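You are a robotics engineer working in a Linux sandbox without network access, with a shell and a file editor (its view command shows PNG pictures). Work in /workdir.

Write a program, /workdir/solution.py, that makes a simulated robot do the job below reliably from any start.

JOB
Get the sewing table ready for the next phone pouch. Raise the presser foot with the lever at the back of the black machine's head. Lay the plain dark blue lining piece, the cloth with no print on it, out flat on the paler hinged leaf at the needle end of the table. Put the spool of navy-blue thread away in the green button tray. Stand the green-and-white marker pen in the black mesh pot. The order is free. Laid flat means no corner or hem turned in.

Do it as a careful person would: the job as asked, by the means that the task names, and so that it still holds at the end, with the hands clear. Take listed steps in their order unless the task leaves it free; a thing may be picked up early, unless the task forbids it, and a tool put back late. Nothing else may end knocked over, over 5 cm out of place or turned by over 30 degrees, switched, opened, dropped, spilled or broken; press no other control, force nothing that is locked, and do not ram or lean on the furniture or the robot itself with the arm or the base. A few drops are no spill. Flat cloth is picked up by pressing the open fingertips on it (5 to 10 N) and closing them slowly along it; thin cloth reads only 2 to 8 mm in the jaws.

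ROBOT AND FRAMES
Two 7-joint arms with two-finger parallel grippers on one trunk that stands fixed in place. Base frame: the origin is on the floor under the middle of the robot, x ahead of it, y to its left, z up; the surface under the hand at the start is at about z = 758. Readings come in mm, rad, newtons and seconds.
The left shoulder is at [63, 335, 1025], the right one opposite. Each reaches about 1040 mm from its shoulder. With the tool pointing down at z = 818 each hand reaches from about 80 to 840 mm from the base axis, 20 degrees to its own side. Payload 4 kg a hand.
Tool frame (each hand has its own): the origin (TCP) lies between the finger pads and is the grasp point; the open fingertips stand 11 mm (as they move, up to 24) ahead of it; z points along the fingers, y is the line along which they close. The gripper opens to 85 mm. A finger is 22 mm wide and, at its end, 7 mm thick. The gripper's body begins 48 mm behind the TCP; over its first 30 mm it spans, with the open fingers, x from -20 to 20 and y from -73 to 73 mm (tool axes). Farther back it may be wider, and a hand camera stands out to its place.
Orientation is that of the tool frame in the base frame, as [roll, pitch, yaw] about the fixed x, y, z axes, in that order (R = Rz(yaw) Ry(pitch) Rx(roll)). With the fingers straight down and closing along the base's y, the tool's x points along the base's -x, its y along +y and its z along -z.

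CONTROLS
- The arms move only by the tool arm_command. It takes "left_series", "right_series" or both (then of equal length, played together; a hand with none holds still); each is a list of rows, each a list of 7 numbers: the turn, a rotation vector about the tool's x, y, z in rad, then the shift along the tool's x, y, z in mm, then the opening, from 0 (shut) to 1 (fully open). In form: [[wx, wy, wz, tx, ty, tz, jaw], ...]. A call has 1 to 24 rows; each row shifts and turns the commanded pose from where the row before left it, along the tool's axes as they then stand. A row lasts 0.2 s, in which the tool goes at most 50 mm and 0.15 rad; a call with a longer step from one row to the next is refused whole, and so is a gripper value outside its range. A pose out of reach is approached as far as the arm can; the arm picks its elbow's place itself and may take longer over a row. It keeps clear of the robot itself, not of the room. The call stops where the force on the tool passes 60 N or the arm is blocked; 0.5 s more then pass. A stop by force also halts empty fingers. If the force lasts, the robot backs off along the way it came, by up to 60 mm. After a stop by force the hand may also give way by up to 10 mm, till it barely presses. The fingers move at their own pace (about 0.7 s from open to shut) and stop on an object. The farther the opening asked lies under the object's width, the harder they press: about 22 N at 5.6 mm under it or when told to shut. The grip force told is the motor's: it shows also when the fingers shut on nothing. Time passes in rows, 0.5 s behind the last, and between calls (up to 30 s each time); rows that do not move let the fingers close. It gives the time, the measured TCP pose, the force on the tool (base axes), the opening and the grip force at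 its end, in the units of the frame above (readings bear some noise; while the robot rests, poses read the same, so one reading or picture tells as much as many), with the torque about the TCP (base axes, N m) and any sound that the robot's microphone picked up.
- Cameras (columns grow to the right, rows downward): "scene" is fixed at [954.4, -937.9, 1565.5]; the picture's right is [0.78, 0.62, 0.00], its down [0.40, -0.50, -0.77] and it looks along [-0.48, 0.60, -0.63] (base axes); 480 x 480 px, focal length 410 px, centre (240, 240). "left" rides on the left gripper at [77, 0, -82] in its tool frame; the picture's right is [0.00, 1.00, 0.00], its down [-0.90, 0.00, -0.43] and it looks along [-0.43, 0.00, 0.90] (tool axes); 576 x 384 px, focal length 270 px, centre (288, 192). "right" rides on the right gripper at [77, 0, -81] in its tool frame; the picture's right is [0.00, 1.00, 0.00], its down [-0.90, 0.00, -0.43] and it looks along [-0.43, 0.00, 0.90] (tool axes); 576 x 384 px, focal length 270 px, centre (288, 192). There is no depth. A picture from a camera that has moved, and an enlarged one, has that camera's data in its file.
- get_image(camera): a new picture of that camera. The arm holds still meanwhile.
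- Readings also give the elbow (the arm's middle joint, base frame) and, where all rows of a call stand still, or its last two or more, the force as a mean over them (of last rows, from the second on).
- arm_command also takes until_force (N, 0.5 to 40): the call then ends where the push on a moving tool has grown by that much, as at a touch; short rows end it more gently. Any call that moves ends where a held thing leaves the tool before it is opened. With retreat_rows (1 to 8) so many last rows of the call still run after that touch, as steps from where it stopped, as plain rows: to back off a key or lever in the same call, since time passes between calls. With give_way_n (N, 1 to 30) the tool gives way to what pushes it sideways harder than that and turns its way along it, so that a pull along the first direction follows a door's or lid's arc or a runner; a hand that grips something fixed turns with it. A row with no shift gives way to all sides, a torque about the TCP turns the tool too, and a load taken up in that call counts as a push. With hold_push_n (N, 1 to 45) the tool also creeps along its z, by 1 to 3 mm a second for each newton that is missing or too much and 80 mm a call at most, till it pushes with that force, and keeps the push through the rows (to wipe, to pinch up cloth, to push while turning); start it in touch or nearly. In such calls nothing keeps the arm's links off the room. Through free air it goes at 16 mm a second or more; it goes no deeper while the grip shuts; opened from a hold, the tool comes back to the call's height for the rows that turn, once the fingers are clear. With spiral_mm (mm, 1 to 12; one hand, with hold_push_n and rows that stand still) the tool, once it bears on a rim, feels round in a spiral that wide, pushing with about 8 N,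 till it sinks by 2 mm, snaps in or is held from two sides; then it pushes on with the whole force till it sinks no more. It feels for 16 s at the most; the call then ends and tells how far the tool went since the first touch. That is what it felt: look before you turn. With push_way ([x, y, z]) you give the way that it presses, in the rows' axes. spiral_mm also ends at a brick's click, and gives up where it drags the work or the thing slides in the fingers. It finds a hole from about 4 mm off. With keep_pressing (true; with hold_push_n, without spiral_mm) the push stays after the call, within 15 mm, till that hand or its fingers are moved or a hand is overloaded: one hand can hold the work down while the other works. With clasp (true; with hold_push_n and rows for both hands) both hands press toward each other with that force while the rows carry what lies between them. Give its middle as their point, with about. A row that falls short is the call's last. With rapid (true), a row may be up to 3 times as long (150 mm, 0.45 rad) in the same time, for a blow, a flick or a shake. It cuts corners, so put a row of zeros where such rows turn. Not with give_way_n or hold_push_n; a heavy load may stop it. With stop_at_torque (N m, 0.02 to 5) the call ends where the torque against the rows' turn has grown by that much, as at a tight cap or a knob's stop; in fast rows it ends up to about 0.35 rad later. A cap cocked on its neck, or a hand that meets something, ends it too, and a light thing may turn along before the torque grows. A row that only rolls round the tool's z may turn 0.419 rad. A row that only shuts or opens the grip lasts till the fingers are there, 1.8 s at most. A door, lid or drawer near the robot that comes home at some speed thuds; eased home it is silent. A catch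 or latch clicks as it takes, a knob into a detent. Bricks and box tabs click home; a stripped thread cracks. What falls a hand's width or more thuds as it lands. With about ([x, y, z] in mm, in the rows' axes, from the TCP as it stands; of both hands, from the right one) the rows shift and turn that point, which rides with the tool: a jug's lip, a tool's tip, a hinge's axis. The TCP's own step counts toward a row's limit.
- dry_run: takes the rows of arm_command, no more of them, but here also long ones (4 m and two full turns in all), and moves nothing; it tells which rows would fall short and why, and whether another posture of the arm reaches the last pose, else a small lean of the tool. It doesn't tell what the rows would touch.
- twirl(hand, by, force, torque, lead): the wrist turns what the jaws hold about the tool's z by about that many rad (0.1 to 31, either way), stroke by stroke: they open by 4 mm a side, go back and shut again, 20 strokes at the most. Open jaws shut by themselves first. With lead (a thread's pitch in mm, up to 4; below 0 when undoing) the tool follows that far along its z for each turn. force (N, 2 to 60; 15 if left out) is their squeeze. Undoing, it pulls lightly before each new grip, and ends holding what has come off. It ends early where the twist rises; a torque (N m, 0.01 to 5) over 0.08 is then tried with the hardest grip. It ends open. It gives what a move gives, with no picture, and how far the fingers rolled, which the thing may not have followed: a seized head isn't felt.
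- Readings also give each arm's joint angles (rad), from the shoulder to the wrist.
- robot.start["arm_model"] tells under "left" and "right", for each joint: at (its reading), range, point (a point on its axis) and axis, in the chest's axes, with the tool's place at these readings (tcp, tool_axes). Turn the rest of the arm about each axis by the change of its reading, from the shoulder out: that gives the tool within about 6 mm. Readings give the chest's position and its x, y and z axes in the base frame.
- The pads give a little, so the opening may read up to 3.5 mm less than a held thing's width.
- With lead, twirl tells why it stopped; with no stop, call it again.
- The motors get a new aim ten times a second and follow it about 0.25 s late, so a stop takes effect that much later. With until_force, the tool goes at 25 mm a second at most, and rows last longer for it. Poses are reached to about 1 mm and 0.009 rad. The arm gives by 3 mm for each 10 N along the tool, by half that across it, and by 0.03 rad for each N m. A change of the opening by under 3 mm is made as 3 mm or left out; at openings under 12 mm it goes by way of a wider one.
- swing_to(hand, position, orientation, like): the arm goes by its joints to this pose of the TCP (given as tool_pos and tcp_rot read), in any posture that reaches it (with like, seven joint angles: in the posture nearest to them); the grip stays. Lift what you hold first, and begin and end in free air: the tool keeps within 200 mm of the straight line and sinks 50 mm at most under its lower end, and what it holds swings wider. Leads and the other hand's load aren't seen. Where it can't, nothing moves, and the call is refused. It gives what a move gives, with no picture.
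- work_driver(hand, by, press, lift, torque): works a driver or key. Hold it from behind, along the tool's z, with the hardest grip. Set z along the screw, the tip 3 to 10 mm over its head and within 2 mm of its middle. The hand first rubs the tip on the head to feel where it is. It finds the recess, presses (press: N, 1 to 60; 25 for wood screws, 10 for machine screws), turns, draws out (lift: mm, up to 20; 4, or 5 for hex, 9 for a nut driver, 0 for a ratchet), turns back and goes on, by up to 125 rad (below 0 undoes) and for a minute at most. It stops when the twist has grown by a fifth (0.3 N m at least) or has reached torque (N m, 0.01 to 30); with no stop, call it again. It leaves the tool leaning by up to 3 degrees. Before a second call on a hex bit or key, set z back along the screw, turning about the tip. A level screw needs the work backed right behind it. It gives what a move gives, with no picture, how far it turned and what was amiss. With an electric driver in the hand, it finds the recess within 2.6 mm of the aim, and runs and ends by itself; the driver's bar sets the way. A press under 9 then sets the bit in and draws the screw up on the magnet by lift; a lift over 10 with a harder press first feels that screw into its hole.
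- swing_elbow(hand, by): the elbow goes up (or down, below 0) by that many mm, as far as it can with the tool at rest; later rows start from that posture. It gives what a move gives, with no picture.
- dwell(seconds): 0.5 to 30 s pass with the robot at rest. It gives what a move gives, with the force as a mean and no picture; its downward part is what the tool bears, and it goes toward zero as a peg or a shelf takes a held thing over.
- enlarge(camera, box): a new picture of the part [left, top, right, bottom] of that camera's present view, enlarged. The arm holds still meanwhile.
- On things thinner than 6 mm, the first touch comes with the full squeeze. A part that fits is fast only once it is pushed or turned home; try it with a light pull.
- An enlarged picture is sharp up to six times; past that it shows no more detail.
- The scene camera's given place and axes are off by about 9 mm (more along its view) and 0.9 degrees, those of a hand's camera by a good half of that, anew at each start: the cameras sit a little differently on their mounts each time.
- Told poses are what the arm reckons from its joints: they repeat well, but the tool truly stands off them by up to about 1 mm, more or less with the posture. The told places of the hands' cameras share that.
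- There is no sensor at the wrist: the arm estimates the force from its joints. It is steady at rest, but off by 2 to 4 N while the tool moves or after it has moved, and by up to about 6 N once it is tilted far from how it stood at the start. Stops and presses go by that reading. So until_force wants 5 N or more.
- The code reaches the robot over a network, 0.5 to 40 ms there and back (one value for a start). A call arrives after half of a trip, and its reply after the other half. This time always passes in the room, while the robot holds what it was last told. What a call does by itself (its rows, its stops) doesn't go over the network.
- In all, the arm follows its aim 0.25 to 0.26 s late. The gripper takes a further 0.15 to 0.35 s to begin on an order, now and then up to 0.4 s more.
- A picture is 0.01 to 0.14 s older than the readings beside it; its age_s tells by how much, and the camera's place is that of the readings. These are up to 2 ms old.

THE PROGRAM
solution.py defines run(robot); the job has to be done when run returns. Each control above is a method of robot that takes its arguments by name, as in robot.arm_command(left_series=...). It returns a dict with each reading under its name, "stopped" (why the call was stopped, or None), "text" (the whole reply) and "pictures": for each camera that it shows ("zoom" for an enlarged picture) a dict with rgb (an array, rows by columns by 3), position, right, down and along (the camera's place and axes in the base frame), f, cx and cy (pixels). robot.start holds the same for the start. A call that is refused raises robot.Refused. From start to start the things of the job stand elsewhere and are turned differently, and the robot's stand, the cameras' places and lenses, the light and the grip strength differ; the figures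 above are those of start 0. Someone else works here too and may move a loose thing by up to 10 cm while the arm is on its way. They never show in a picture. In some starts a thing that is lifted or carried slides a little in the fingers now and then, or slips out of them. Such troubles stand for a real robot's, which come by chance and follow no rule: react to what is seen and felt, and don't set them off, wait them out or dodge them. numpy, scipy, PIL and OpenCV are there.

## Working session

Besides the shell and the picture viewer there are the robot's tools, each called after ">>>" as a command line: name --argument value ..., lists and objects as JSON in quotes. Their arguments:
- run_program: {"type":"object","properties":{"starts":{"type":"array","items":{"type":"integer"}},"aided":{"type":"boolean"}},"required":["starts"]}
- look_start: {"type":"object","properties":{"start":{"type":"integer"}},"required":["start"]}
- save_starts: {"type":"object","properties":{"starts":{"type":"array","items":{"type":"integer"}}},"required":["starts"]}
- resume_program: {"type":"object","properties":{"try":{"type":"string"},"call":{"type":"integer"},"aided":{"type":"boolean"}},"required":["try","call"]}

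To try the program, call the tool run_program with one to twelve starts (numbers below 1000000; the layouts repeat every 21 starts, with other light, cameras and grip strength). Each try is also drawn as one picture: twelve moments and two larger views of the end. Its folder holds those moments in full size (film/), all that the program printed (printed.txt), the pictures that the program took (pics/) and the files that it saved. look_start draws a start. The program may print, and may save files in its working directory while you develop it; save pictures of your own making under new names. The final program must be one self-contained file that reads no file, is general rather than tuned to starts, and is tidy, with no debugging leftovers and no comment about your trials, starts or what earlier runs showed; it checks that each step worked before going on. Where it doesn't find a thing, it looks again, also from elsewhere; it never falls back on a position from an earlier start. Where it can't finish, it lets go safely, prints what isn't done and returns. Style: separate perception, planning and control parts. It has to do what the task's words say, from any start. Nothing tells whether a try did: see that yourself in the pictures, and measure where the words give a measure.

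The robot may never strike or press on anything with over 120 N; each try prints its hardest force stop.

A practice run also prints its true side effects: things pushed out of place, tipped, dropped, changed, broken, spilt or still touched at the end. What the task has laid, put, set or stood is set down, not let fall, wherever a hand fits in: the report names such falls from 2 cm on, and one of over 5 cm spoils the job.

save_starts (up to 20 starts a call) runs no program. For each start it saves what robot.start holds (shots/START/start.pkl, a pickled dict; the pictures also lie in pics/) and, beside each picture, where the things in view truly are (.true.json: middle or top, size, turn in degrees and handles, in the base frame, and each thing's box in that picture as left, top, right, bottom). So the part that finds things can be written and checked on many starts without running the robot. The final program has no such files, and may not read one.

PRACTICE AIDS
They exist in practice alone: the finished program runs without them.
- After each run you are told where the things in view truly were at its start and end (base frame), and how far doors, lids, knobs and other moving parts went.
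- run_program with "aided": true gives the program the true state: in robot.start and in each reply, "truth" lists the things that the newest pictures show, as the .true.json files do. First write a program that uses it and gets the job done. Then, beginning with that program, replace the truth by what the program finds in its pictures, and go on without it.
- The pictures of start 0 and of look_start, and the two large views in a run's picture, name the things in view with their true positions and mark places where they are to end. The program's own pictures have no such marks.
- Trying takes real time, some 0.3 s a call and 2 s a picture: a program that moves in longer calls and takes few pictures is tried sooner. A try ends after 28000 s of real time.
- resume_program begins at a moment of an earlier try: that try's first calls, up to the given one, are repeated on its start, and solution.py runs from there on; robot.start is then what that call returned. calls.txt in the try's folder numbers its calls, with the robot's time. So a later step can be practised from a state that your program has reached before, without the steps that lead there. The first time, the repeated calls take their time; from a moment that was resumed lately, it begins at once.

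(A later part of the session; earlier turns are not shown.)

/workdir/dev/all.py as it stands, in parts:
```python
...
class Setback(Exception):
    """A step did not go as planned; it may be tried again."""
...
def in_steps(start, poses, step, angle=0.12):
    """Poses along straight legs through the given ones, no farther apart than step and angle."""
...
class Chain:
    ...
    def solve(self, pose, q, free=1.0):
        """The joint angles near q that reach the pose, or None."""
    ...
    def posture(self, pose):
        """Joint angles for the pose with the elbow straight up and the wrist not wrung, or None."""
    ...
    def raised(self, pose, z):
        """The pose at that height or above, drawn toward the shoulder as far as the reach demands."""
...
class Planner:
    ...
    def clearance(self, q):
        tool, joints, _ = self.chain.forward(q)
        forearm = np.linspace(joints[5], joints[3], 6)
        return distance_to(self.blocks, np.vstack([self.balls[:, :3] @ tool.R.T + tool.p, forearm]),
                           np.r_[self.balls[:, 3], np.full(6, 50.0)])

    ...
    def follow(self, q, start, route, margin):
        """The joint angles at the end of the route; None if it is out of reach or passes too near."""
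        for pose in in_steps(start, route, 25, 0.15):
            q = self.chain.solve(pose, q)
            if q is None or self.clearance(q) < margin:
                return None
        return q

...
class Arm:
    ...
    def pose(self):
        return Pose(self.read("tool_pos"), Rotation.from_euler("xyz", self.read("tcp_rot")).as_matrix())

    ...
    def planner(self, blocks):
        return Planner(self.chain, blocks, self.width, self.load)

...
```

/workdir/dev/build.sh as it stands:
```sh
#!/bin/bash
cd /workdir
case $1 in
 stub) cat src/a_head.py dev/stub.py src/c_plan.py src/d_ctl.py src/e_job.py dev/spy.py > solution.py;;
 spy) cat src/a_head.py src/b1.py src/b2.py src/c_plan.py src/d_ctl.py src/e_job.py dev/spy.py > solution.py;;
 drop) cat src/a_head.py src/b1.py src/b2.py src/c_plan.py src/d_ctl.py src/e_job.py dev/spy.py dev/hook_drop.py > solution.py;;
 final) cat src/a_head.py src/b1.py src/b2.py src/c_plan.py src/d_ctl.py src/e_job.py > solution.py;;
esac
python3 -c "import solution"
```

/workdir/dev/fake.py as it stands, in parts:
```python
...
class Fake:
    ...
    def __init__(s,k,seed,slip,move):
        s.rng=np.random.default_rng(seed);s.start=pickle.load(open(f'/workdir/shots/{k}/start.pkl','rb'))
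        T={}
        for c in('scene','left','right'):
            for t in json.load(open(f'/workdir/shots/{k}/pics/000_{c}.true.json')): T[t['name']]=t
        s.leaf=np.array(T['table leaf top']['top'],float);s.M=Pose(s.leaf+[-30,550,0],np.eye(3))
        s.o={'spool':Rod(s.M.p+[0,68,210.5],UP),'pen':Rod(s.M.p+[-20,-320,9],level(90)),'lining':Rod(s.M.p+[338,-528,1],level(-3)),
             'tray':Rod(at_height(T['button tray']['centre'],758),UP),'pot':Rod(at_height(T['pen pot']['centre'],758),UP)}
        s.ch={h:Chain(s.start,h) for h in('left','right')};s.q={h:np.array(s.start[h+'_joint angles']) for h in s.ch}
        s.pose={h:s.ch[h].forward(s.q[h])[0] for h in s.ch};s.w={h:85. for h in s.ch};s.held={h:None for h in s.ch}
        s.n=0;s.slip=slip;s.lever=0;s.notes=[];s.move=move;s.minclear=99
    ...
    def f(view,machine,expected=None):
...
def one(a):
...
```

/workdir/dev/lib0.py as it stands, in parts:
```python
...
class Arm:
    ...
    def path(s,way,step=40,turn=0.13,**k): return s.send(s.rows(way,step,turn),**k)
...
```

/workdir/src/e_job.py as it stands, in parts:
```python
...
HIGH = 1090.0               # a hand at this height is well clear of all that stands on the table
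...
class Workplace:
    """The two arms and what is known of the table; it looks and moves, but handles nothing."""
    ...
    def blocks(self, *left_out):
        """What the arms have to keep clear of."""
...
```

```bash
cd /workdir && cat src/c_plan.py src/d_ctl.py
```

```text
# ======================================================================================
# Planning
# ======================================================================================

# An upright prism: a box with half sizes, rounded by a radius.
Block = namedtuple("Block", "frame half radius bottom top")

# A held thing: its place in the tool frame (a pen's axis toward its far end), the tool's axes
# when it was taken, and whether the far end is the cap.
Load = namedtuple("Load", "name rod taken cap_ahead")
# A pose for the hand, how wide it opens, whether the fingertips go down to the table, and what it then holds.
Grip = namedtuple("Grip", "pose opening on_table load")

WRIST_BACK = 309.5          # from the tool's origin back to the wrist
WRIST_REACH = 722.0         # from the shoulder to the wrist, with a little to spare
ROBOT_DECK = Block(Pose(np.zeros(3), np.eye(3)), (150, 450), 0, 0, 900)


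def post(xy, radius, top):
    return Block(Pose(at_height(xy, 0), np.eye(3)), (0, 0), radius, 0, top)


def hand_balls(opening):
    """Balls (x, y, z, radius) in the tool frame that cover the hand and the wrist."""
    pairs = [(0, opening / 2 + 4, 8, 12), (0, opening / 2 + 8, -15, 14), (0, 32 + opening / 4, -45, 20),
             (0, 45, -65, 26), (72, 12, -92, 22)]
    middle = [(0, 0, -75, 34), (0, 0, -115, 42), (0, 0, -160, 46), (0, 0, -210, 48), (0, 0, -260, 50),
              (0, 0, -WRIST_BACK, 58)]
    return np.array([(x, side * y, z, r) for x, y, z, r in pairs for side in (-1, 1)] + middle, float)


def load_balls(load):
    """Balls in the tool frame that cover a held thing."""
    length, radius = (PEN_LENGTH, PEN_RADIUS) if load.name == "pen" else (SPOOL_LENGTH, SPOOL_RADIUS + 2)
    along = np.linspace(radius - length / 2, length / 2 - radius, round(length / 12))
    return np.c_[load.rod.centre + along[:, None] * load.rod.axis, np.full(len(along), radius + 2)]


def distance_to(blocks, points, radii):
    """Smallest distance between the balls and the blocks."""
    least = np.inf
    for block in blocks:
        local = ((points - block.frame.p) @ block.frame.R)[:, :2]
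        aside = np.linalg.norm(np.maximum(np.abs(local) - block.half, 0), axis=1) - block.radius
        above = np.maximum(points[:, 2] - block.top, block.bottom - points[:, 2])
        least = min(least, (np.hypot(np.maximum(aside, 0), np.maximum(above, 0)) - radii).min())
    return least


class Chain:
    """Kinematics of one arm."""

    def __init__(self, start, hand):
        model = start["arm_model"][hand]
        chest = Pose(np.array(start["chest position"]), np.array(start["chest axes"]).T)
        self.zero = np.array(model["at"])
        self.low, self.high = np.array(model["range"]).T + [[0.06], [-0.06]]
        self.points = np.array(model["point"]) @ chest.R.T + chest.p
        self.axes = np.array([unit(chest.R @ axis) for axis in model["axis"]])
        self.tool = Pose(place_in(chest, model["tcp"]),
                         Rotation.from_matrix(chest.R @ np.array(model["tool_axes"]).T).as_matrix())
        self.shoulder = self.points[1]

    def forward(self, q):
        """The tool's pose, and a point and the axis of each joint."""
        turns = Rotation.from_rotvec(self.axes * (q - self.zero)[:, None]).as_matrix()
        R, t = np.eye(3), np.zeros(3)
        points, axes = np.empty((7, 3)), np.empty((7, 3))
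        for i in range(7):
            points[i], axes[i] = R @ self.points[i] + t, R @ self.axes[i]
            R = R @ turns[i]
            t = points[i] - R @ self.points[i]
        return Pose(R @ self.tool.p + t, R @ self.tool.R), points, axes

    def solve(self, pose, q, free=1.0):
        """The joint angles near q that reach the pose, or None."""
        for _ in range(40):
            now, points, axes = self.forward(q)
            error = np.r_[(pose.p - now.p) / 300, now.R @ rotation_between(now.R, pose.R)]
            if np.linalg.norm(error) < 2e-3:
                return q
            jacobian = np.vstack([np.cross(axes, now.p - points).T / 300, axes.T]) * free
            change = jacobian.T @ np.linalg.solve(jacobian @ jacobian.T + 0.002 * np.eye(6), error)
            q = np.clip(q + change * min(1.0, 0.4 / np.abs(change).max()), self.low, self.high)
        return None

    def stretch(self, pose):
        """Distance from the shoulder to the wrist."""
        return np.linalg.norm(backed(pose, WRIST_BACK).p - self.shoulder)

    def posture(self, pose):
        """Joint angles for the pose with the elbow straight up and the wrist not wrung, or None."""
        if self.stretch(pose) > WRIST_REACH:
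            return None
        swivel = math.radians(heading_of(backed(pose, WRIST_BACK).p - self.shoulder)) * self.axes[0, 2]
        for bend, roll in itertools.product((1.0, -0.6), (0.0, 2.2, -2.2)):
            q = self.solve(pose, np.array([swivel, 0.5, 0, 1.4, 0, bend, roll]), np.array([1, 1, 0, 1, 1, 1, 1]))
            if q is not None and abs(q[4]) < 1.7 and abs(q[6]) < 2.8 and abs(q[0] - swivel) < 0.6:
                return q
        return None

    def raised(self, pose, z):
        """The pose at that height or above, drawn toward the shoulder as far as the reach demands."""
        pose = shifted(pose, UP * max(0.0, z - pose.p[2]))
        inward = level(heading_of(self.shoulder - backed(pose, WRIST_BACK).p))
        for _ in range(40):
            if self.stretch(pose) < WRIST_REACH - 2:
                break
            pose = shifted(pose, 10 * inward)
        return pose


class Planner:
    """Tests poses and finds routes for one arm and its load among blocks."""

    def __init__(self, chain, blocks, opening, load=None):
        self.chain, self.blocks = chain, blocks
        self.balls = hand_balls(opening) if load is None else np.vstack([hand_balls(opening), load_balls(load)])

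    def clearance(self, q):
        tool, joints, _ = self.chain.forward(q)
        forearm = np.linspace(joints[5], joints[3], 6)
        return distance_to(self.blocks, np.vstack([self.balls[:, :3] @ tool.R.T + tool.p, forearm]),
                           np.r_[self.balls[:, 3], np.full(6, 50.0)])

    def allows(self, poses, margin):
        """Whether the arm can stand at each of the poses."""
        for pose in poses:
            q = self.chain.posture(pose)
            if q is None or self.clearance(q) < margin:
                return False
        return True

    def follow(self, q, start, route, margin):
        """The joint angles at the end of the route; None if it is out of reach or passes too near."""
        for pose in in_steps(start, route, 25, 0.15):
            q = self.chain.solve(pose, q)
            if q is None or self.clearance(q) < margin:
                return None
        return q

    def routes(self, q, start, goal):
        """Routes from start to goal: the straight one, then over the top at growing heights."""
        final = self.chain.posture(goal)
        if final is None:
            return
        margin = min(25.0, self.clearance(q) - 4, self.clearance(final) - 4)
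        end = self.follow(q, start, [goal], margin)
        if end is not None and abs(end[6]) < 2.85:
            yield [goal]
        lowest, highest = sorted((start.p[2], goal.p[2]))
        for z in [lowest + 60] + list(np.arange(highest, 1200, 50)):
            first, last = self.chain.raised(start, z), self.chain.raised(goal, z)
            begin, finish = self.follow(q, start, [first], margin), self.chain.posture(last)
            if begin is None or finish is None:
                continue
            sweep = [self.chain.forward(between)[0] for between in np.linspace(begin, finish, 9)[1:-1]]
            for route in ([first, last, goal], [first] + sweep + [last, goal]):
                end = self.follow(q, start, route, margin)
                if end is not None and abs(end[6]) < 2.85:
                    yield route


def viewpoint(chain, target, R, z, row=150):
    """The pose with these axes, at that height, that shows the target in that row of the picture."""
    ray = R @ CAMERA_AXES @ unit([0, (row - 192) / 270, 1])
    nearest = target - R @ CAMERA_PLACE
    return chain.raised(Pose(nearest + ray * (z - nearest[2]) / ray[2], R), z)


def is_like(grip, other):
    """Whether two grips put the fingers in nearly the same places."""
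    return np.linalg.norm(grip.pose.p - other.pose.p) < 15 and abs(grip.pose.R[:, 1] @ other.pose.R[:, 1]) > 0.94


def headings_from(chain, xy, widest=90):
    """Headings for a hand at that place, the one straight away from the shoulder first."""
    straight = heading_of(at_height(xy, 0) - chain.shoulder)
    return [straight + side for side in sorted(range(-widest, widest + 1, 15), key=abs)]


def lever_pose(machine, angle):
    """The grip on the lever's handle, from the machine's back, with the lever turned by that angle."""
    handle = LEVER_PIVOT + turn((0, 1, 0), angle) @ (LEVER_HANDLE - LEVER_PIVOT)
    return backed(Pose(place_in(machine, handle), machine.R @ facing(0, 25, 180)), 5)


def in_tool(rod, pose):
    return Rod(pose.R.T @ (rod.centre - pose.p), pose.R.T @ rod.axis)


def tip_drop(R, opening):
    """How far the lowest corner of the fingertips lies under the tool's origin."""
    return tip_ahead(opening) * abs(R[2, 2]) + 11 * abs(R[2, 0])


def lying_grasp(point, R, width, table_z):
    """The pose that has the fingertips on both sides of a point, closed just clear of the table."""
    z = table_z + tip_drop(R, width) + 1.5
    return Pose(point + R[:, 2] * (z - point[2]) / R[2, 2], R)


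def pen_grips(pen, table_z):
    """Leaning grips near one end of a lying pen. Askew ones turn the pen as the fingers close."""
    for skew, tilt, roll, end in itertools.product((0, 25, -25, 45, -45), (30, 45), (180, 0), (1, -1)):
        point, heading = pen.centre - 36 * end * pen.axis, heading_of(end * pen.axis) + skew
        pose = lying_grasp(point, facing(heading, tilt, roll), 2 * PEN_RADIUS, table_z)
        held = in_tool(Rod(point + 36 * level(heading), level(heading)), pose)
        yield Grip(pose, 45 + 0.7 * abs(skew), True, Load("pen", held, pose.R, end > 0))


def spool_grips(spool, chain, tilt, table_z):
    """Grips on a standing spool's upper half, or across or along a lying one."""
    lying = abs(spool.axis[2]) < 0.7
    if lying:
        straight = level(heading_of(spool.centre - chain.shoulder))
        headings = sorted((heading_of(spool.axis) + 90 * k for k in range(4)), key=lambda h: -level(h) @ straight)
    else:
        headings = headings_from(chain, spool.centre, 180)
    for roll, heading in itertools.product((0, 180), headings):
        R = facing(heading, tilt, roll)
        if lying:
            pose = lying_grasp(spool.centre, R, 2 * SPOOL_RADIUS, table_z)
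        else:
            pose = backed(Pose(spool.centre + 8 * UP, R), 8)
        yield Grip(pose, 62 if lying else 46, lying, Load("spool", in_tool(spool, pose), R, True))


def settings(chain, R, point, target, leans=(0,)):
    """Poses that bring a point of the tool to the target, with the axes R turned about the upright.

    Leaning the hand a little is the last resort.
    """
    for lean, heading in itertools.product(leans, headings_from(chain, target, 105)):
        axes = turn(UP, heading) @ turn((0, 1, 0), -lean) @ turn(UP, -heading_of(R[:, 2])) @ R
        yield Pose(target - axes @ point, axes)


def hanging(way):
    """Tool axes with which this way, given in the tool frame, points straight down."""
    return Rotation.align_vectors([-UP], [way])[0].as_matrix()


def sliding_spot(lining, way, spread):
    """Where two fingertips, spread across the way, rest just inside the cloth's leading edge."""
    sides = np.array([lining.axis, np.cross(UP, lining.axis)])
    room = np.subtract(LINING_HALF, 20) - np.abs(sides @ np.cross(UP, way)) * spread / 2
    return lining.centre + way * (room / np.maximum(np.abs(sides @ way), 1e-6)).min()


# ======================================================================================
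# Control
# ======================================================================================

class NoRoute(Setback):
    """The arm, in its present posture, has no clear way to a pose."""


class Dropped(Setback):
    """The load left the fingers at a place."""

    def __init__(self, name, place):
        super().__init__(f"the {name} slipped out of the fingers")
        self.name, self.place = name, place


class Arm:
    """Moves one arm and keeps its newest readings."""

    def __init__(self, robot, hand):
        self.robot, self.hand = robot, hand
        self.chain = Chain(robot.start, hand)
        self.reading = robot.start
        self.opening = MAX_OPENING      # the opening asked for
        self.load = None

    def read(self, name):
        return np.array(self.reading[f"{self.hand}_{name}"], float)

    @property
    def pose(self):
        return Pose(self.read("tool_pos"), Rotation.from_euler("xyz", self.read("tcp_rot")).as_matrix())

    @property
    def joints(self):
        return self.read("joint angles")

    @property
    def width(self):
        return float(self.read("width"))

    def planner(self, blocks):
        return Planner(self.chain, blocks, self.width, self.load)

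    def rows(self, poses):
        rows, before = [], self.pose
        for pose in poses:
            rows.append([*rotation_between(before.R, pose.R), *(before.R.T @ (pose.p - before.p)),
                         self.opening / MAX_OPENING])
            before = pose
        return np.array(rows).tolist()

    def command(self, rows, **options):
        try:
            self.reading = self.robot.arm_command(**{f"{self.hand}_series": rows}, **options)
        except self.robot.Refused as refusal:
            raise Setback(f"a move of the {self.hand} arm was refused: {refusal}") from None
        if self.load and (self.width < 10 or "left the tool" in (self.reading["stopped"] or "")):
            load, self.load = self.load, None
            raise Dropped(load.name, place_in(self.pose, load.rod.centre))

    def move(self, route, step=30.0, **options):
        """Goes along straight legs through the poses. False if the robot stopped on the way."""
        poses = in_steps(self.pose, route, step)
        while poses:
            part, poses = in_steps(self.pose, poses[:22], 45, 0.14)[:24], poses[22:]
            self.command(self.rows(part), **options)
            if self.reading["stopped"]:
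                return False
            if "hold_push_n" not in options and not self.is_at(part[-1]):
                raise Setback(f"the {self.hand} arm fell short of its aim")
        return True

    def is_at(self, pose, distance=10.0, angle=0.08):
        return (np.linalg.norm(self.pose.p - pose.p) < distance
                and np.linalg.norm(rotation_between(self.pose.R, pose.R)) < angle)

    def go(self, *route, step=30.0):
        """A move through free air."""
        if not self.move(route, step):
            raise Setback(f"the {self.hand} arm was stopped: {self.reading['stopped']}")

    def feel(self, pose, step=4.0, force=5.0):
        """Goes gently toward the pose. True if it met something first."""
        return not self.move([pose], step, until_force=force)

    def can_follow(self, route):
        try:
            return "fall short" not in self.robot.dry_run(**{f"{self.hand}_series": self.rows(route)})["text"]
        except self.robot.Refused:
            return False

    def travel(self, goal, blocks):
        """Goes to the pose by a route that keeps clear of the blocks."""
        routes = self.planner(blocks).routes(self.joints, self.pose, goal)
        for route in itertools.islice(routes, 6):
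            if self.can_follow(route):
                return self.go(*route, step=35.0 if self.load is None else 25.0)
        raise NoRoute(f"no clear route for the {self.hand} arm")

    def swing(self, goal):
        """Goes by the joints to a pose high over the table, in the elbow-up posture."""
        like = self.chain.posture(goal)
        if like is None:
            raise NoRoute(f"a pose is out of the {self.hand} arm's reach")
        try:
            self.reading = self.robot.swing_to(
                hand=self.hand, position=goal.p.tolist(), like=like.tolist(),
                orientation=Rotation.from_matrix(goal.R).as_euler("xyz").tolist())
        except self.robot.Refused as refusal:
            raise NoRoute(f"the {self.hand} arm cannot swing there: {refusal}") from None

    def set_jaws(self, opening, rows=1):
        """Moves the fingers, over several rows if it is to be gentle, and returns their gap."""
        openings = np.linspace(self.width, opening, rows + 1)[1:] if rows > 1 else []
        self.opening = opening
        self.command([[0.0] * 6 + [float(np.clip(w / MAX_OPENING, 0, 1))] for w in [*openings, opening]])
        return self.width

    def let_go(self, opening):
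        self.load = None
        self.set_jaws(opening, rows=5)

    def picture(self):
        return self.robot.get_image(camera=self.hand)["pictures"][self.hand]
```

```bash
cd /workdir && cat src/e_job.py
```

```text
# ======================================================================================
# The job
# ======================================================================================

# Pictures from above: the hand, the point looked at (x, y), and the hand's heading, tilt and roll.
SURVEY = (
    ("right", (680, -540), (-15, 30, 0)), ("right", (780, -250), (10, 35, 0)), ("right", (480, -200), (30, 40, 0)),
    ("right", (470, -250), (-90, 0, 0)), ("right", (510, -450), (0, 5, 0)),
    ("left", (470, 0), (-90, 0, 0)), ("left", (500, 0), (-30, 5, 0)), ("left", (470, -30), (-40, 40, 0)),
    ("left", (780, 60), (-20, 35, 0)),
)
WIDER_SURVEY = (
    ("left", (650, -60), (-40, 15, 0)), ("left", (900, 200), (-10, 50, 0)), ("left", (560, 300), (0, 20, 0)),
    ("left", (850, 500), (15, 50, 0)), ("left", (560, 580), (30, 40, 0)), ("left", (420, 120), (-70, 45, 0)),
    ("right", (420, -80), (65, 45, 0)), ("right", (660, -130), (20, 15, 0)), ("right", (920, -150), (10, 50, 0)),
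    ("right", (900, -560), (-15, 50, 0)), ("right", (450, -620), (-35, 20, 0)),
)
PARKED = {"left": Pose(np.array([380.0, 450.0, 1150.0]), facing(20, 10)),
          "right": Pose(np.array([380.0, -620.0, 1150.0]), facing(-35, 10))}
HIGH = 1090.0               # a hand at this height is well clear of all that stands on the table
NEARBY = 120.0              # a thing left farther than this from its goal cannot have got there
FINDERS = {"pen": find_pen, "spool": find_spool, "tray": find_tray, "pot": find_pot, "lining": find_lining}
# Where a loaded hand stands to see the holder past its fingers: ahead of and beside the place over it.
LOOKOUTS = {"tray": ((-35, 0), (-70, 60), (-70, -60), (0, 70), (0, -70), (-130, 0), (0, 0)),
            "pot": ((-120, 70), (-120, -70), (-50, 110), (-50, -110), (-180, 0), (0, 120), (0, -120), (-80, 0))}


class Lost(Exception):
    """A search of the whole table did not turn a thing up."""


class Workplace:
    """The two arms and what is known of the table; it looks and moves, but handles nothing."""

    def __init__(self, robot):
        self.start = robot.start
        self.arms = {hand: Arm(robot, hand) for hand in ("left", "right")}
        self.mounts, self.table_z = None, TABLE_Z
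        self.machine = None
        self.seen = {}          # the newest sighting of each thing
        self.last_view = None

    # ---- looking ------------------------------------------------------------------------

    def survey(self):
        """Looks over the table from above, calibrates the hand cameras and finds everything."""
        shots = [(hand, self.start["pictures"][hand]) for hand in self.arms]
        for plan in (SURVEY, WIDER_SURVEY):
            shots += [(arm.hand, arm.picture()) for arm in self.tour(plan)]
            self.mounts, self.table_z = calibrate(shots)
            views = [View(picture, MAX_OPENING, self.mounts[hand], self.table_z) for hand, picture in shots]
            overhead = Overhead(views, ("gold", "red wood", "pale wood"))
            self.machine = find_machine(overhead)
            if self.machine is None:
                continue
            found = {name: best_of(find(view, self.machine) for view in views) for name, find in FINDERS.items()}
            found["leaf"] = find_leaf(overhead, self.machine)
            self.seen = {name: thing for name, thing in found.items() if thing}
            if len(self.seen) == len(found):
                return
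        if self.machine is None:
            raise Lost("the sewing machine is not to be found")

    def tour(self, plan):
        """Brings the hands to the planned places one by one and yields the arm that is there."""
        for hand, xy, attitude in plan:
            arm = self.arms[hand]
            if self.station(arm, viewpoint(arm.chain, at_height(xy, TABLE_Z), facing(*attitude), HIGH)):
                yield arm

    def station(self, arm, pose):
        """Brings a hand to a high place for a picture. False if it cannot get there."""
        if arm.chain.posture(pose) is None:
            return False
        self.park(self.other(arm))
        try:
            self.go_high(arm, pose)
        except NoRoute:
            return False
        return True

    def view(self, arm):
        """A new picture; if the hand holds the pen, also how the pen now sits in it."""
        self.last_view = view = View(arm.picture(), arm.width, self.mounts[arm.hand], self.table_z)
        if arm.load and arm.load.name == "pen":
            arm.load = arm.load._replace(rod=find_held_pen(view, arm.load.rod, arm.load.cap_ahead))
        if arm.load:
            view.hide(load_balls(arm.load))
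        return view

    def views_of(self, place, sides=(0, 60, -60)):
        """Slanting pictures of a place from several sides."""
        for side in sides:
            for arm, tilt in itertools.product(self.by_nearness(place), (50, 35, 15)):
                R = facing(heading_of(place - arm.chain.shoulder) + side, tilt)
                pose = viewpoint(arm.chain, place, R, HIGH, row=130)
                if gap(pose.p, arm.chain.shoulder) > 280 and pose.p[0] > 250 and self.station(arm, pose):
                    yield self.view(arm)
                    break

    def spot(self, name, view, anywhere=False):
        """Looks for a thing in one picture, near its last place or anywhere. True if it is there."""
        found = FINDERS[name](view, self.machine, None if anywhere else self.seen[name])
        if found:
            self.seen[name] = found
        return found is not None

    def find(self, name):
        """Takes a fresh look for a thing: where it is expected, else all over the table."""
        if name in self.seen:
            self.expect(name, self.seen[name].centre)
            for view in self.views_of(self.seen[name].centre):
                if self.spot(name, view) or self.spot(name, view, anywhere=True):
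                    return self.seen[name]
        if any(self.spot(name, self.view(arm), anywhere=True) for arm in self.tour(SURVEY + WIDER_SURVEY)):
            return self.seen[name]
        raise Lost(f"the {name} is not to be found")

    def known(self, name):
        """The newest sighting of a thing; a mere expectation is looked up first."""
        return self.seen[name] if name in self.seen and self.seen[name].score > 0 else self.find(name)

    def expect(self, name, place):
        """Notes where a thing that may have moved should be looked for."""
        self.seen[name] = Sighting(place, UP, 0.0)

    def is_in(self, name, holder, reach=42):
        known = name in self.seen and holder in self.seen
        return known and gap(self.seen[name].centre, self.seen[holder].centre) < reach

    # ---- moving -------------------------------------------------------------------------

    def other(self, arm):
        return self.arms["left" if arm.hand == "right" else "right"]

    def by_nearness(self, place):
        return sorted(self.arms.values(), key=lambda arm: gap(arm.chain.shoulder, place))

    def blocks(self, *left_out):
        """What the arms have to keep clear of."""
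        z, frame = self.table_z, self.machine
        blocks = {"deck": ROBOT_DECK, "table": post((0, 0), 3000, z),
                  "pin": post(place_in(frame, SPOOL_SEAT), SPOOL_RADIUS, z + SPOOL_SEAT[2] + SPOOL_LENGTH)}
        for i, (middle, half, bottom, top) in enumerate(MACHINE_BLOCKS):
            blocks[i] = Block(Pose(place_in(frame, at_height(middle, 0)), frame.R), half, 0, z + bottom, z + top)
        if "pot" in self.seen:
            blocks["pot"] = post(self.seen["pot"].centre, POT_RADIUS, z + POT_HEIGHT)
        if self.is_in("pen", "pot"):
            blocks["pen"] = post(self.seen["pot"].centre, POT_RADIUS + 10, z + POT_FLOOR + PEN_LENGTH)
        if "tray" in self.seen:
            height = BUTTON_HEIGHT + SPOOL_LENGTH if self.is_in("spool", "tray") else TRAY_HEIGHT
            blocks["tray"] = post(self.seen["tray"].centre, 0.62 * TRAY_SIDE, z + height)
        return [block for name, block in blocks.items() if name not in left_out]

    def go_high(self, arm, pose):
        """Brings an arm to a pose high over the table."""
        if arm.pose.p[2] < HIGH - 10:
            arm.travel(arm.chain.raised(arm.pose, HIGH), self.blocks())
        arm.swing(pose)

    def park(self, arm):
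        if not arm.is_at(PARKED[arm.hand]):
            self.go_high(arm, PARKED[arm.hand])

    def bring(self, arm, pose):
        """Brings an arm to a pose, with the other one out of its way.

        An empty hand comes from above, in a fresh posture; a loaded one goes the short way if it can.
        """
        self.park(self.other(arm))
        if arm.load or arm.is_at(pose, 130, 0.6):
            with contextlib.suppress(NoRoute):
                return arm.travel(pose, self.blocks())
        above = arm.chain.raised(pose, HIGH)
        self.go_high(arm, PARKED[arm.hand] if arm.chain.posture(above) is None else above)
        arm.travel(pose, self.blocks())


class Job(Workplace):
    """The four steps, each with its check."""

    def __init__(self, robot):
        super().__init__(robot)
        self.foot_up = False
        self.tucked = None      # where the lining was last seen turned in
        self.missed = []        # grips that did not take hold

    # ---- the presser foot ---------------------------------------------------------------

    def raise_foot(self):
        """Pinches the lever and leads it up along its arc; a second pinch tells that it stays there."""
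        arm = self.arms["left"]
        for angle in (0, 28, 56, LEVER_SWING):
            grip = lever_pose(self.machine, angle)
            arm.set_jaws(40)
            self.bring(arm, backed(grip, 60))
            pinched = not arm.feel(grip, force=8) and abs(arm.set_jaws(0, rows=5) - LEVER_WIDTH) < 5
            if pinched:
                arm.go(*[lever_pose(self.machine, a) for a in np.linspace(angle, LEVER_SWING, 13)[1:]], step=8)
                arm.set_jaws(26, rows=3)
                self.foot_up = abs(arm.set_jaws(0, rows=4) - LEVER_WIDTH) < 5
            arm.let_go(40)
            arm.go(backed(arm.pose, 60), step=12)
            if pinched:
                return
        raise Setback("the lever was not between the fingers")

    def foot_is_up(self):
        return self.foot_up

    # ---- picking up and setting down ----------------------------------------------------

    def choose(self, name, options):
        """The first of the options (arm and grip) that has not missed before; if all have, the first again."""
        tried = []
        for arm, grip in options:
            if not any(is_like(grip, missed) for missed in self.missed):
                return arm, grip
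            tried.append((arm, grip))
        if not tried:
            raise Setback(f"no grip on the {name} is in reach")
        self.missed = []
        return tried[0]

    def close_in(self, name, options, height):
        """Hovers over the chosen grip till a look from there confirms it."""
        confirmed = False
        for _ in range(6):
            thing = self.known(name)
            arm, grip = self.choose(name, options(thing))
            hover = shifted(grip.pose, height * UP)
            if abs(arm.opening - grip.opening) > 3:
                arm.set_jaws(grip.opening)
            if confirmed and arm.is_at(hover, 12, 0.25):
                arm.go(hover)
                return arm, grip
            self.bring(arm, hover)
            confirmed = self.spot(name, self.view(arm))
            if not confirmed:
                self.expect(name, thing.centre)
        raise Setback(f"the {name} could not be pinned down")

    def pick(self, arm, grip, widths):
        """Goes down to the grip, closes the fingers and lifts. The thing's width has to lie in the range."""
        arm.go(shifted(grip.pose, 25 * UP), step=15)
        if grip.on_table:
            arm.feel(shifted(grip.pose, -16 * UP), step=3)
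            stretch = tip_drop(grip.pose.R, widths[0]) - tip_drop(grip.pose.R, grip.opening)
            free = arm.pose.p[2] + stretch < grip.pose.p[2] + 5
            arm.go(shifted(arm.pose, (3 + stretch) * UP))
        else:
            free = not arm.feel(grip.pose, force=7)
        self.expect(grip.load.name, place_in(grip.pose, grip.load.rod.centre))
        if not free or not widths[0] < arm.set_jaws(0, rows=6) < widths[1]:
            self.missed.append(grip)
            arm.let_go(grip.opening)
            arm.go(shifted(arm.pose, 70 * UP), step=15)
            raise Setback(f"the grip on the {grip.load.name} missed")
        arm.load = grip.load
        arm.go(shifted(arm.pose, 60 * UP), step=8)

    def set_down(self, arm, holder, plan, height):
        """Carries the load over the holder and lowers it till it touches the holder's floor.

        plan(arm, load) gives the pose in which the load rests there.
        """
        misses, touches = 0, 0
        for _ in range(10):
            before, setting = self.seen[holder].centre, plan(arm, arm.load)
            if setting is None:
                raise Setback(f"the {holder} is out of reach")
            heading = turn(UP, heading_of(setting.R[:, 2]))
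            lookouts = [shifted(setting, heading @ at_height(xy, height)) for xy in LOOKOUTS[holder]]
            lookouts = [pose for pose in lookouts if arm.planner(self.blocks()).allows([pose], 12)]
            if misses >= len(lookouts):
                self.expect(holder, before)
                raise Setback(f"the {holder} is not in view")
            self.bring(arm, lookouts[misses])
            if not self.spot(holder, self.view(arm)):
                misses += 1
                continue
            misses, place, setting = 0, self.seen[holder].centre, plan(arm, arm.load)
            if setting is None or gap(place, before) > 25:
                continue
            over = shifted(setting, height * UP)
            self.bring(arm, over)
            if arm.feel(shifted(setting, -18 * UP)) and arm.pose.p[2] < setting.p[2] + 16:
                touches += 1
                found = FINDERS[holder](self.view(arm), self.machine, self.seen[holder])
                if gap(found.centre, place) < 20 if found else touches > 1:
                    self.expect(arm.load.name, place)
                    return
            arm.go(over, step=15)
        raise Setback(f"the floor of the {holder} was not reached")

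    def put_aside(self, arm):
        """Sets a load that cannot be delivered down on a free part of the table, the way it was taken."""
        load = arm.load
        planner = Planner(arm.chain, self.blocks("table"), arm.width + 14, load)
        standing = abs((load.taken @ load.rod.axis)[2]) > 0.7
        height = PEN_RADIUS if load.name == "pen" else SPOOL_LENGTH / 2 if standing else SPOOL_RADIUS
        for x, y in itertools.product((140, 240, 330), (-280, -150, 0, 120)):
            target = place_in(self.machine, (x, y, height))
            for pose in settings(arm.chain, load.taken, load.rod.centre, target):
                if planner.allows([pose, shifted(pose, 50 * UP)], 25):
                    self.bring(arm, shifted(pose, 50 * UP))
                    arm.feel(shifted(pose, -20 * UP))
                    arm.let_go(arm.width + 14)
                    self.expect(load.name, target)
                    return arm.go(shifted(arm.pose, 70 * UP), step=12)
        raise Setback(f"there is no free place for the {load.name}")

    # ---- the spool ----------------------------------------------------------------------

    def tray_setting(self, arm, load, leans=(0, 8, -8, 16, -16, 25)):
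        standing = abs((load.taken @ load.rod.axis)[2]) > 0.7
        height = BUTTON_HEIGHT + (SPOOL_LENGTH / 2 if standing else SPOOL_RADIUS)
        target = at_height(self.seen["tray"].centre, self.table_z + height)
        planner = Planner(arm.chain, self.blocks("tray", "table"), 44, load)
        poses = settings(arm.chain, load.taken, load.rod.centre, target, leans)
        return next((pose for pose in poses if planner.allows([pose, shifted(pose, 60 * UP)], 15)), None)

    def spool_options(self, spool):
        """Arms and grips with which the spool can also be set down in the tray, first those with reach to spare."""
        demands, tilts = ((50, [0]), (0, [0]), (0, [12, 24])), (30, 38, 45, 52, 20, 10, 58)
        for (spare, leans), tilt, arm in itertools.product(demands, tilts, self.by_nearness(self.seen["tray"].centre)):
            for grip in spool_grips(spool, arm.chain, tilt, self.table_z):
                planner = Planner(arm.chain, self.blocks("pin"), grip.opening)
                if planner.allows([grip.pose, shifted(grip.pose, 60 * UP)], 3):
                    setting = self.tray_setting(arm, grip.load, leans)
                    if setting is None or arm.chain.stretch(setting) > WRIST_REACH - spare:
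                        break
                    yield arm, grip

    def put_spool_away(self):
        self.known("tray")
        arm, grip = self.close_in("spool", self.spool_options, 60)
        self.pick(arm, grip, (21, 47))
        self.set_down(arm, "tray", self.tray_setting, 60)
        arm.let_go(arm.width + 13)
        arm.go(shifted(arm.pose, 70 * UP), step=12)

    def spool_is_away(self):
        if not self.is_in("spool", "tray", NEARBY):
            return False
        self.find("spool")
        if not self.spot("tray", self.last_view):
            self.find("tray")
        return self.is_in("spool", "tray")

    # ---- the pen ------------------------------------------------------------------------

    def pot_setting(self, arm, load):
        depth = (POT_HEIGHT - POT_FLOOR) / 2
        target = at_height(self.seen["pot"].centre, self.table_z + POT_FLOOR + depth)
        point = load.rod.centre + (PEN_LENGTH / 2 - depth) * load.rod.axis
        planner = Planner(arm.chain, self.blocks("pot", "pen", "table"), 36, load)
        poses = settings(arm.chain, hanging(load.rod.axis), point, target, (0, -10, 10, -18))
        return next((pose for pose in poses if planner.allows([pose, shifted(pose, 125 * UP)], 20)), None)

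    def pen_options(self, pen):
        """Arms and grips with which the pen can also be stood in the pot."""
        arms = self.by_nearness((pen.centre + self.seen["pot"].centre) / 2)
        for grip, arm in itertools.product(pen_grips(pen, self.table_z), arms):
            planner = Planner(arm.chain, self.blocks(), grip.opening)
            if planner.allows([grip.pose, shifted(grip.pose, 80 * UP)], 3) and self.pot_setting(arm, grip.load):
                yield arm, grip

    def stand_pen(self):
        self.known("pot")
        arm, grip = self.close_in("pen", self.pen_options, 80)
        self.pick(arm, grip, (12, 24))
        self.view(arm)
        self.set_down(arm, "pot", self.pot_setting, 125)
        arm.let_go(35)
        arm.go(backed(arm.pose, 80), step=12)

    def pen_stands(self):
        """Two pictures from different sides have to show the pen in the pot."""
        if not self.is_in("pen", "pot", NEARBY):
            return False
        pot, votes = self.find("pot"), 0
        for view in itertools.chain([self.last_view], self.views_of(pot.centre, sides=(70, -70))):
            votes += shows_pen_in_pot(view, pot)
            if votes == 2:
                self.expect("pen", pot.centre)
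                return True
        return False

    # ---- the lining ---------------------------------------------------------------------

    def lining_shift(self, lining):
        """The slide that brings the lining to the leaf or, once there, draws it away from a tucked-in part."""
        shift = at_height(self.seen["leaf"].centre - lining.centre, 0)
        if np.linalg.norm(shift) < 30 and self.tucked is not None:
            return 25 * level(heading_of(lining.centre - self.tucked))
        return shift

    def press_options(self, lining):
        """Arms and poses in which the open fingertips press on the lining to slide it."""
        shift = self.lining_shift(lining)
        spot = sliding_spot(lining, level(heading_of(shift)), 70)
        for tilt, arm, side in itertools.product((25, 35, 15, 45), self.by_nearness(spot), (0, 180, 30, -30, 150, -150)):
            R = facing(heading_of(-shift) + side, tilt)
            press = Pose(spot - tip_ahead(70) * R[:, 2] + 11 * R[:, 0], R)
            course = [press, shifted(press, 80 * UP), shifted(press, shift / 2), shifted(press, shift)]
            if Planner(arm.chain, self.blocks("table"), 70).allows(course, 10):
                yield arm, Grip(press, 70, True, None)

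    def lay_lining(self):
        """Presses lightly on the lining's leading edge and slides it over, so that it stays flat."""
        if "leaf" not in self.seen:
            raise Lost("the leaf is not to be found")
        arm, press = self.close_in("lining", self.press_options, 80)
        lining = self.seen["lining"]
        shift = self.lining_shift(lining)
        arm.go(shifted(press.pose, 20 * UP), step=15)
        if arm.feel(shifted(press.pose, -14 * UP), step=3) and arm.pose.p[2] < press.pose.p[2] + 8:
            self.expect("lining", lining.centre + shift)
            arm.move([shifted(arm.pose, shift)], step=8, hold_push_n=5, push_way=(arm.pose.R.T @ -UP).tolist())
        arm.go(shifted(arm.pose, 70 * UP), step=10)

    def lining_is_laid(self):
        if not self.is_in("lining", "leaf", NEARBY):
            return False
        lining = self.find("lining")
        bare = bare_spots(self.last_view, lining)
        self.tucked = bare.mean(axis=0) if len(bare) > 2 else None
        return self.is_in("lining", "leaf", 30) and self.tucked is None

    # ---- seeing a step through ----------------------------------------------------------

    def attempt(self, action):
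        """Runs an action or a check. After a setback it frees and clears the hands and gives False."""
        try:
            return action()
        except Setback as setback:
            print(f"Setback: {setback}.")
            if isinstance(setback, Dropped):
                self.expect(setback.name, at_height(setback.place, self.table_z))
        for arm in self.arms.values():
            self.clear(arm)
        return False

    def clear(self, arm):
        """Empties a hand safely and parks it."""
        for _ in range(3):
            try:
                if arm.load:
                    self.put_aside(arm)
                elif arm.opening < 30:
                    arm.let_go(40)
                return self.park(arm)
            except Dropped as drop:
                self.expect(drop.name, at_height(drop.place, self.table_z))
            except Setback:
                try:
                    arm.feel(shifted(backed(arm.pose, 30), 30 * UP), force=10)
                except Setback as setback:
                    print(f"Setback: {setback}.")

    def see_through(self, action, check, tries=6):
        """Does a step, and does it again, till its check holds. A lost thing ends the tries."""
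        try:
            for _ in range(tries):
                if self.attempt(check):
                    return True
                self.attempt(action)
            return self.attempt(check)
        except Lost as lost:
            print(f"Setback: {lost}.")
            return False


def run(robot):
    job = Job(robot)
    try:
        job.survey()
    except (Lost, Setback) as trouble:
        print(f"Nothing is done: {trouble}.")
        return
    steps = {
        "raise the presser foot": (job.raise_foot, job.foot_is_up),
        "put the spool in the tray": (job.put_spool_away, job.spool_is_away),
        "stand the pen in the pot": (job.stand_pen, job.pen_stands),
        "lay the lining flat on the leaf": (job.lay_lining, job.lining_is_laid),
    }
    for _ in range(2):      # the second round makes sure that everything still holds
        undone = [name for name, step in steps.items() if not job.see_through(*step)]
    for arm in job.arms.values():
        job.clear(arm)
    print("Not done: " + "; ".join(undone) + "." if undone else "The table is ready.")
```

```bash
cd /workdir && cat dev/spy.py dev/hook_drop.py dev/brief.py; head -c 1500 shots/0/pics/000_scene.true.json; ls shots
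```

```text
import pickle, sys, traceback, time
TRUE={}
SHORT={'marker pen':'pen','navy thread spool':'spool','button tray':'tray','pen pot':'pot','quilted lining piece':'cloth'}
class Spy:
    def __init__(s,robot):
        s.r=robot;s.start=robot.start;s.Refused=robot.Refused;s.log=open('log.txt','w');s.n=0;s.pics=[];s.last=robot.start;s.old={};s.note(robot.start)
        s.state=[]
    def note(s,rep):
        out=''
        for t in rep.get('truth',[]) or []:
            TRUE[t['name']]=t
            if t['name'] in SHORT:
                v=(tuple(int(x) for x in t['centre']),t.get('tilt'),t.get('yaw'))
                o=s.old.get(t['name'])
                if o is None or np.abs(np.subtract(o[0],v[0])).max()>1 or abs((o[1] or 0)-(v[1] or 0))>2: out+=f" |{SHORT[t['name']]} {v}";s.old[t['name']]=v
        return out
    def __getattr__(s,name):
        f=getattr(s.r,name)
        def g(**k):
            s.n+=1
            fr=sys._getframe(1);st=[]
            while fr:
                if fr.f_code.co_name not in('command','move','run','_run','<module>','g','<genexpr>'): st.append(fr.f_code.co_name)
                if fr.f_code.co_name=='_run' or fr.f_code.co_name=='run': break
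                fr=fr.f_back
            tag='/'.join(st[::-1])
            try: rep=f(**k)
            except Exception as e:
                print(s.n,name,tag,'REFUSED',e,file=s.log,flush=True);raise
            ch=s.note(rep)
            h='left' if ('left_series' in k or k.get('hand')=='left' or k.get('camera')=='left') else 'right'
            if 'clock' in rep and h+'_tool_pos' in rep:
                s.last=rep;r=lambda key,d=0:np.round(rep[h+'_'+key],d).tolist()
                snd=[l for l in rep['text'].split('\n') if 'sound' in l.lower() or 'heard' in l.lower()]
                print(s.n,tag,h[0],'t%.0f'%rep['clock'],[int(x) for x in r('tool_pos')],'F',[int(x) for x in r('wrist_force')],'w',r('width',1),'q',r('joint angles',1),(rep['stopped'] or '')[:90],*snd,ch,file=s.log,flush=True)
                s.state.append((s.n,h,rep[h+'_tool_pos'],rep[h+'_tcp_rot'],rep[h+'_width'],{k:dict(v) for k,v in TRUE.items() if k in SHORT}))
            elif name=='dry_run':
                if 'fall short' in rep['text']: print(s.n,tag,rep['text'][:300],file=s.log,flush=True)
            else:
                print(s.n,tag,name,ch,file=s.log,flush=True)
                if name=='get_image': s.pics.append(dict(n=s.n,hand=h,tag=tag,width=s.last[h+'_width'],truth={k:dict(v) for k,v in TRUE.items()}))
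            return rep
        return g
_run=run
def run(robot):
    global print
    s=Spy(robot);t=time.process_time()
    try: _run(s)
    except Exception: print(traceback.format_exc()[-900:])
    print('cpu',time.process_time()-t,file=s.log,flush=True)
    pickle.dump(dict(pics=s.pics,state=s.state,start={k:v for k,v in robot.start.items() if k!='pictures'}),open('meta.pkl','wb'))

# dev only: let the spool and the pen go once, somewhere on the first carry
_go=Arm.go;_dropped=set()
def _dropping_go(self,*route,step=30.0):
    if self.load and step==25.0 and self.load.name not in _dropped and self.load.name in DROP:
        _dropped.add(self.load.name)
        rng=np.random.default_rng(int(self.robot.start['pictures']['left']['rgb'].sum())+len(_dropped))
        poses=in_steps(self.pose,route,step)[:22];k=int(rng.integers(2,len(poses)))
        rows=self.rows(poses[:k+2])
        for r in rows[max(0,k-2):]: r[6]=0.5
        load,self.load=self.load,None
        self.command(rows);self.set_jaws(0)
        raise Dropped(load.name,place_in(self.pose,load.rod.centre))
    return _go(self,*route,step=step)
Arm.go=_dropping_go
DROP=('spool',)
import sys,re
d=sys.argv[1];a,b=(int(x) for x in sys.argv[2:4]) if len(sys.argv)>3 else (0,9999)
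for l in open(d+'/log.txt'):
    m=re.match(r'(\d+) ',l)
    if not m or not a<=int(m[1])<=b: continue
    l=l.rstrip().replace('see_through/','').replace('attempt/','').replace('view/picture get_image','PIC').replace('bring/travel/','').replace('_dropping_go/','').replace('_dropping_go','go')
    if '/park/' in l and '|' not in l: continue
    l=re.sub(r' q \[[^\]]*\]','',l);l=re.sub(r'stopped in row \d+ \(\w+ hand\): (.{22})[^|]*',r'STOP \1 ',l)
    if '-k' in sys.argv and not ('|' in l or 'STOP' in l or 'set_jaws' in l or 'REFUS' in l or 'short' in l): continue
    print(l[:200])
{"time_s": 0.0, "things": [{"name": "presser foot lever", "centre": [399.0, -147.0, 839.0], "handles": [[393.0, -147.0, 826.0]], "moves": "turns", "axis": [0.0, 1.0, 0.0], "pivot": [415.0, -147.0, 872.0], "now": -0.0, "shut_open": [0.0, 80.0]}, {"name": "quilted lining piece", "centre": [788.0, -528.0, 759.0], "corners": [[687.0, -598.0, 759.0], [884.0, -609.0, 758.0], [892.0, -461.0, 758.0], [694.0, -450.0, 759.0]], "top_z": 760.0, "own_corners": [[884.0, -609.0, 758.0], [892.0, -461.0, 758.0], [694.0, -450.0, 759.0], [687.0, -598.0, 759.0]], "lies_open": 1.0, "box": [243, 356, 362, 468]}, {"name": "table leaf top", "top": [480.0, -550.0, 758.0], "size": [300.0, 320.0], "yaw": 90.0}, {"name": "navy thread spool", "centre": [450.0, 68.0, 968.0], "size": [28.0, 28.0, 43.0], "yaw": 90.0, "tilt": 0, "foot_top_z": [947.0, 990.0], "box": [313, 150, 324, 167]}, {"name": "button tray", "centre": [689.0, 69.0, 771.0], "size": [100.0, 100.0, 26.0], "yaw": 161.0, "tilt": 0, "foot_top_z": [758.0, 784.0], "box": [357, 224, 402, 256]}, {"name": "marker pen", "centre": [430.0, -320.0, 767.0], "size": [135.0, 20.0, 18.0], "yaw": 90.0, "tilt": 0, "foot_top_z": [758.0, 776.0], "box": [214, 258, 250, 289]}, {"name":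 "pen pot", "centre": [755.0, -168.0, 807.0], "size": [80.0, 80.0, 98.0], "yaw": -149.0, "tilt": 0, "foot_top_z": [758.0, 856.0], "box": [348, 260, 388, 309]}, {"name": "winder spindle", "centre": [462.0, 108.0, 950.0], "moves": "turns", "axis": [0.0, 0.0, 1.0], "pivot": [462.0, 1080
1
10
11
12
13
14
15
16
17
18
19
2
20
21
22
23
24
25
26
27
28
29
3
30
31
32
33
34
35
36
37
38
39
4
5
6
7
8
9
```

```bash
cd /workdir && sed -i "s/for t in json.load(open(f'\/workdir\/shots\/{k}\/pics\/000_{c}.true.json')): T/for t in json.load(open(f'\/workdir\/shots\/{k}\/pics\/000_{c}.true.json'))['things']: T/" dev/fake.py && dev/build.sh spy && OMP_NUM_THREADS=1 timeout 550 python3 dev/fake.py 0 0 0 21
```

```text
(3, 3, True, 147, 1, [], {'Setback: no clear route for the right arm.': 1, 'Setback: the pen is not to be found.': 1})
ok 21 of 21
```

```bash
cd /workdir && cat > dev/fk1.py <<'E'
import sys;sys.path.insert(0,'/workdir/dev')
import fake,traceback
from fake import *
k,seed,slip,mv=int(sys.argv[1]),int(sys.argv[2]),float(sys.argv[3]),int(sys.argv[4])
_i=fake.Setback.__init__
def init(self,*a):
    st=[f.name for f in traceback.extract_stack()[:-1] if f.filename=='all.py' and f.name not in('run','<listcomp>','see_through','attempt','<genexpr>')]
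    F=fake.F
    print('RAISE',F.n,a,'/'.join(st),{h:(F.pose[h].p.round().tolist(),F.q[h].round(1).tolist()) for h in F.pose if h in str(a)},file=sys.stderr)
    Exception.__init__(self,*a)
fake.Setback.__init__=init
print(one((k,seed,slip,mv)));print({n:(o.centre.round().tolist(),o.axis.round(1).tolist()) for n,o in fake.F.o.items()},fake.F.M.p)
E
OMP_NUM_THREADS=1 python3 dev/fk1.py 3 3 0 0
```

```text
(3, 3, True, 147, 1, [], {'Setback: no clear route for the right arm.': 1, 'Setback: the pen is not to be found.': 1})
{'spool': ([828.0, 79.0, 788.0], [-0.0, -0.0, 1.0]), 'pen': ([883.0, -410.0, 832.0], [0.0, 0.0, -1.0]), 'lining': ([526.0, -602.0, 759.0], [1.0, -0.1, 0.0]), 'tray': ([826.0, 82.0, 758.0], [0.0, 0.0, 1.0]), 'pot': ([880.0, -411.0, 758.0], [0.0, 0.0, 1.0])} [500. -50. 758.]RAISE 70 ('no clear route for the right arm',) pen_stands/find/views_of/station/go_high/travel {'right': ([795.0, -402.0, 918.0], [0.1, 0.8, 0.4, 1.8, 0.4, -0.5, -0.6])}
RAISE 70 ('no clear route for the right arm',) pen_stands/find/views_of/station/go_high/travel {'right': ([795.0, -402.0, 918.0], [0.1, 0.8, 0.4, 1.8, 0.4, -0.5, -0.6])}
RAISE 70 ('no clear route for the right arm',) pen_stands/find/views_of/station/go_high/travel {'right': ([795.0, -402.0, 918.0], [0.1, 0.8, 0.4, 1.8, 0.4, -0.5, -0.6])}
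RAISE 70 ('no clear route for the right arm',) pen_stands/find/views_of/station/park/go_high/travel {'right': ([795.0, -402.0, 918.0], [0.1, 0.8, 0.4, 1.8, 0.4, -0.5, -0.6])}
RAISE 70 ('no clear route for the right arm',) clear/park/go_high/travel {'right': ([795.0, -402.0, 918.0], [0.1, 0.8, 0.4, 1.8, 0.4, -0.5, -0.6])}
```

```bash
cd /workdir && cat > /tmp/t1.py <<'E'
import sys;sys.path.insert(0,'/workdir/dev')
import fake
from fake import *
o=fake.Workplace.go_high
def gh(self,arm,pose):
    try: return o(self,arm,pose)
    except fake.NoRoute:
        g=arm.chain.raised(arm.pose,HIGH);P=arm.planner(self.blocks())
        print(arm.pose,g,arm.chain.posture(g),P.clearance(arm.joints),P.follow(arm.joints,arm.pose,[g],0),file=sys.stderr)
        for p in in_steps(arm.pose,[g],25):
            q=arm.chain.solve(p,arm.joints);print(p.p.round(),None if q is None else (q.round(2),P.clearance(q)),file=sys.stderr)
        print(arm.chain.low,arm.chain.high,file=sys.stderr)
        raise SystemExit
fake.Workplace.go_high=gh
one((3,3,0,0))
E
OMP_NUM_THREADS=1 python3 /tmp/t1.py
```

```text
Pose(p=array([ 794.50225838, -401.94003447,  917.98141057]), R=array([[ 4.97953605e-01, -9.03815678e-02,  8.62480944e-01],
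       [-4.51907839e-02, -9.95907211e-01, -7.82727337e-02],
       [ 8.66025404e-01, -5.13478149e-16, -5.00000000e-01]])) Pose(p=array([ 794.50225838, -401.94003447, 1090.        ]), R=array([[ 4.97953605e-01, -9.03815678e-02,  8.62480944e-01],
       [-4.51907839e-02, -9.95907211e-01, -7.82727337e-02],
       [ 8.66025404e-01, -5.13478149e-16, -5.00000000e-01]])) None 25.62255923299046 [-0.14497147  0.4844786  -0.05995526  1.59375927  0.69019898  0.02110463
 -0.66544634]
[ 795. -402.  943.] (array([ 0.14,  0.73,  0.37,  1.77,  0.41, -0.42, -0.57]), np.float64(41.41885513939362))
[ 795. -402.  967.] (array([ 0.12,  0.68,  0.34,  1.75,  0.46, -0.36, -0.59]), np.float64(62.189923788158254))
[ 795. -402.  992.] (array([ 0.1 ,  0.63,  0.31,  1.73,  0.5 , -0.3 , -0.61]), np.float64(84.88447797366499))
[ 795. -402. 1016.] (array([ 0.06,  0.59,  0.25,  1.7 ,  0.56, -0.23, -0.64]), np.float64(108.06390685060121))
[ 795. -402. 1041.] (array([ 0.01,  0.55,  0.18,  1.67,  0.61, -0.15, -0.66]), np.float64(131.83078285834432))
[ 795. -402. 1065.] (array([-0.06,  0.51,  0.07,  1.64,  0.67, -0.07, -0.68]), np.float64(155.85716984668758))
[ 795. -402. 1090.] (array([-0.15,  0.48, -0.06,  1.59,  0.71,  0.02, -0.69]), np.float64(180.0430499684236))
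[-2.99433 -2.13911 -2.99433  0.09491 -2.99433 -1.98204 -2.99433] [2.99433 2.13911 2.99433 2.47073 2.99433 1.98204 2.99433]
```

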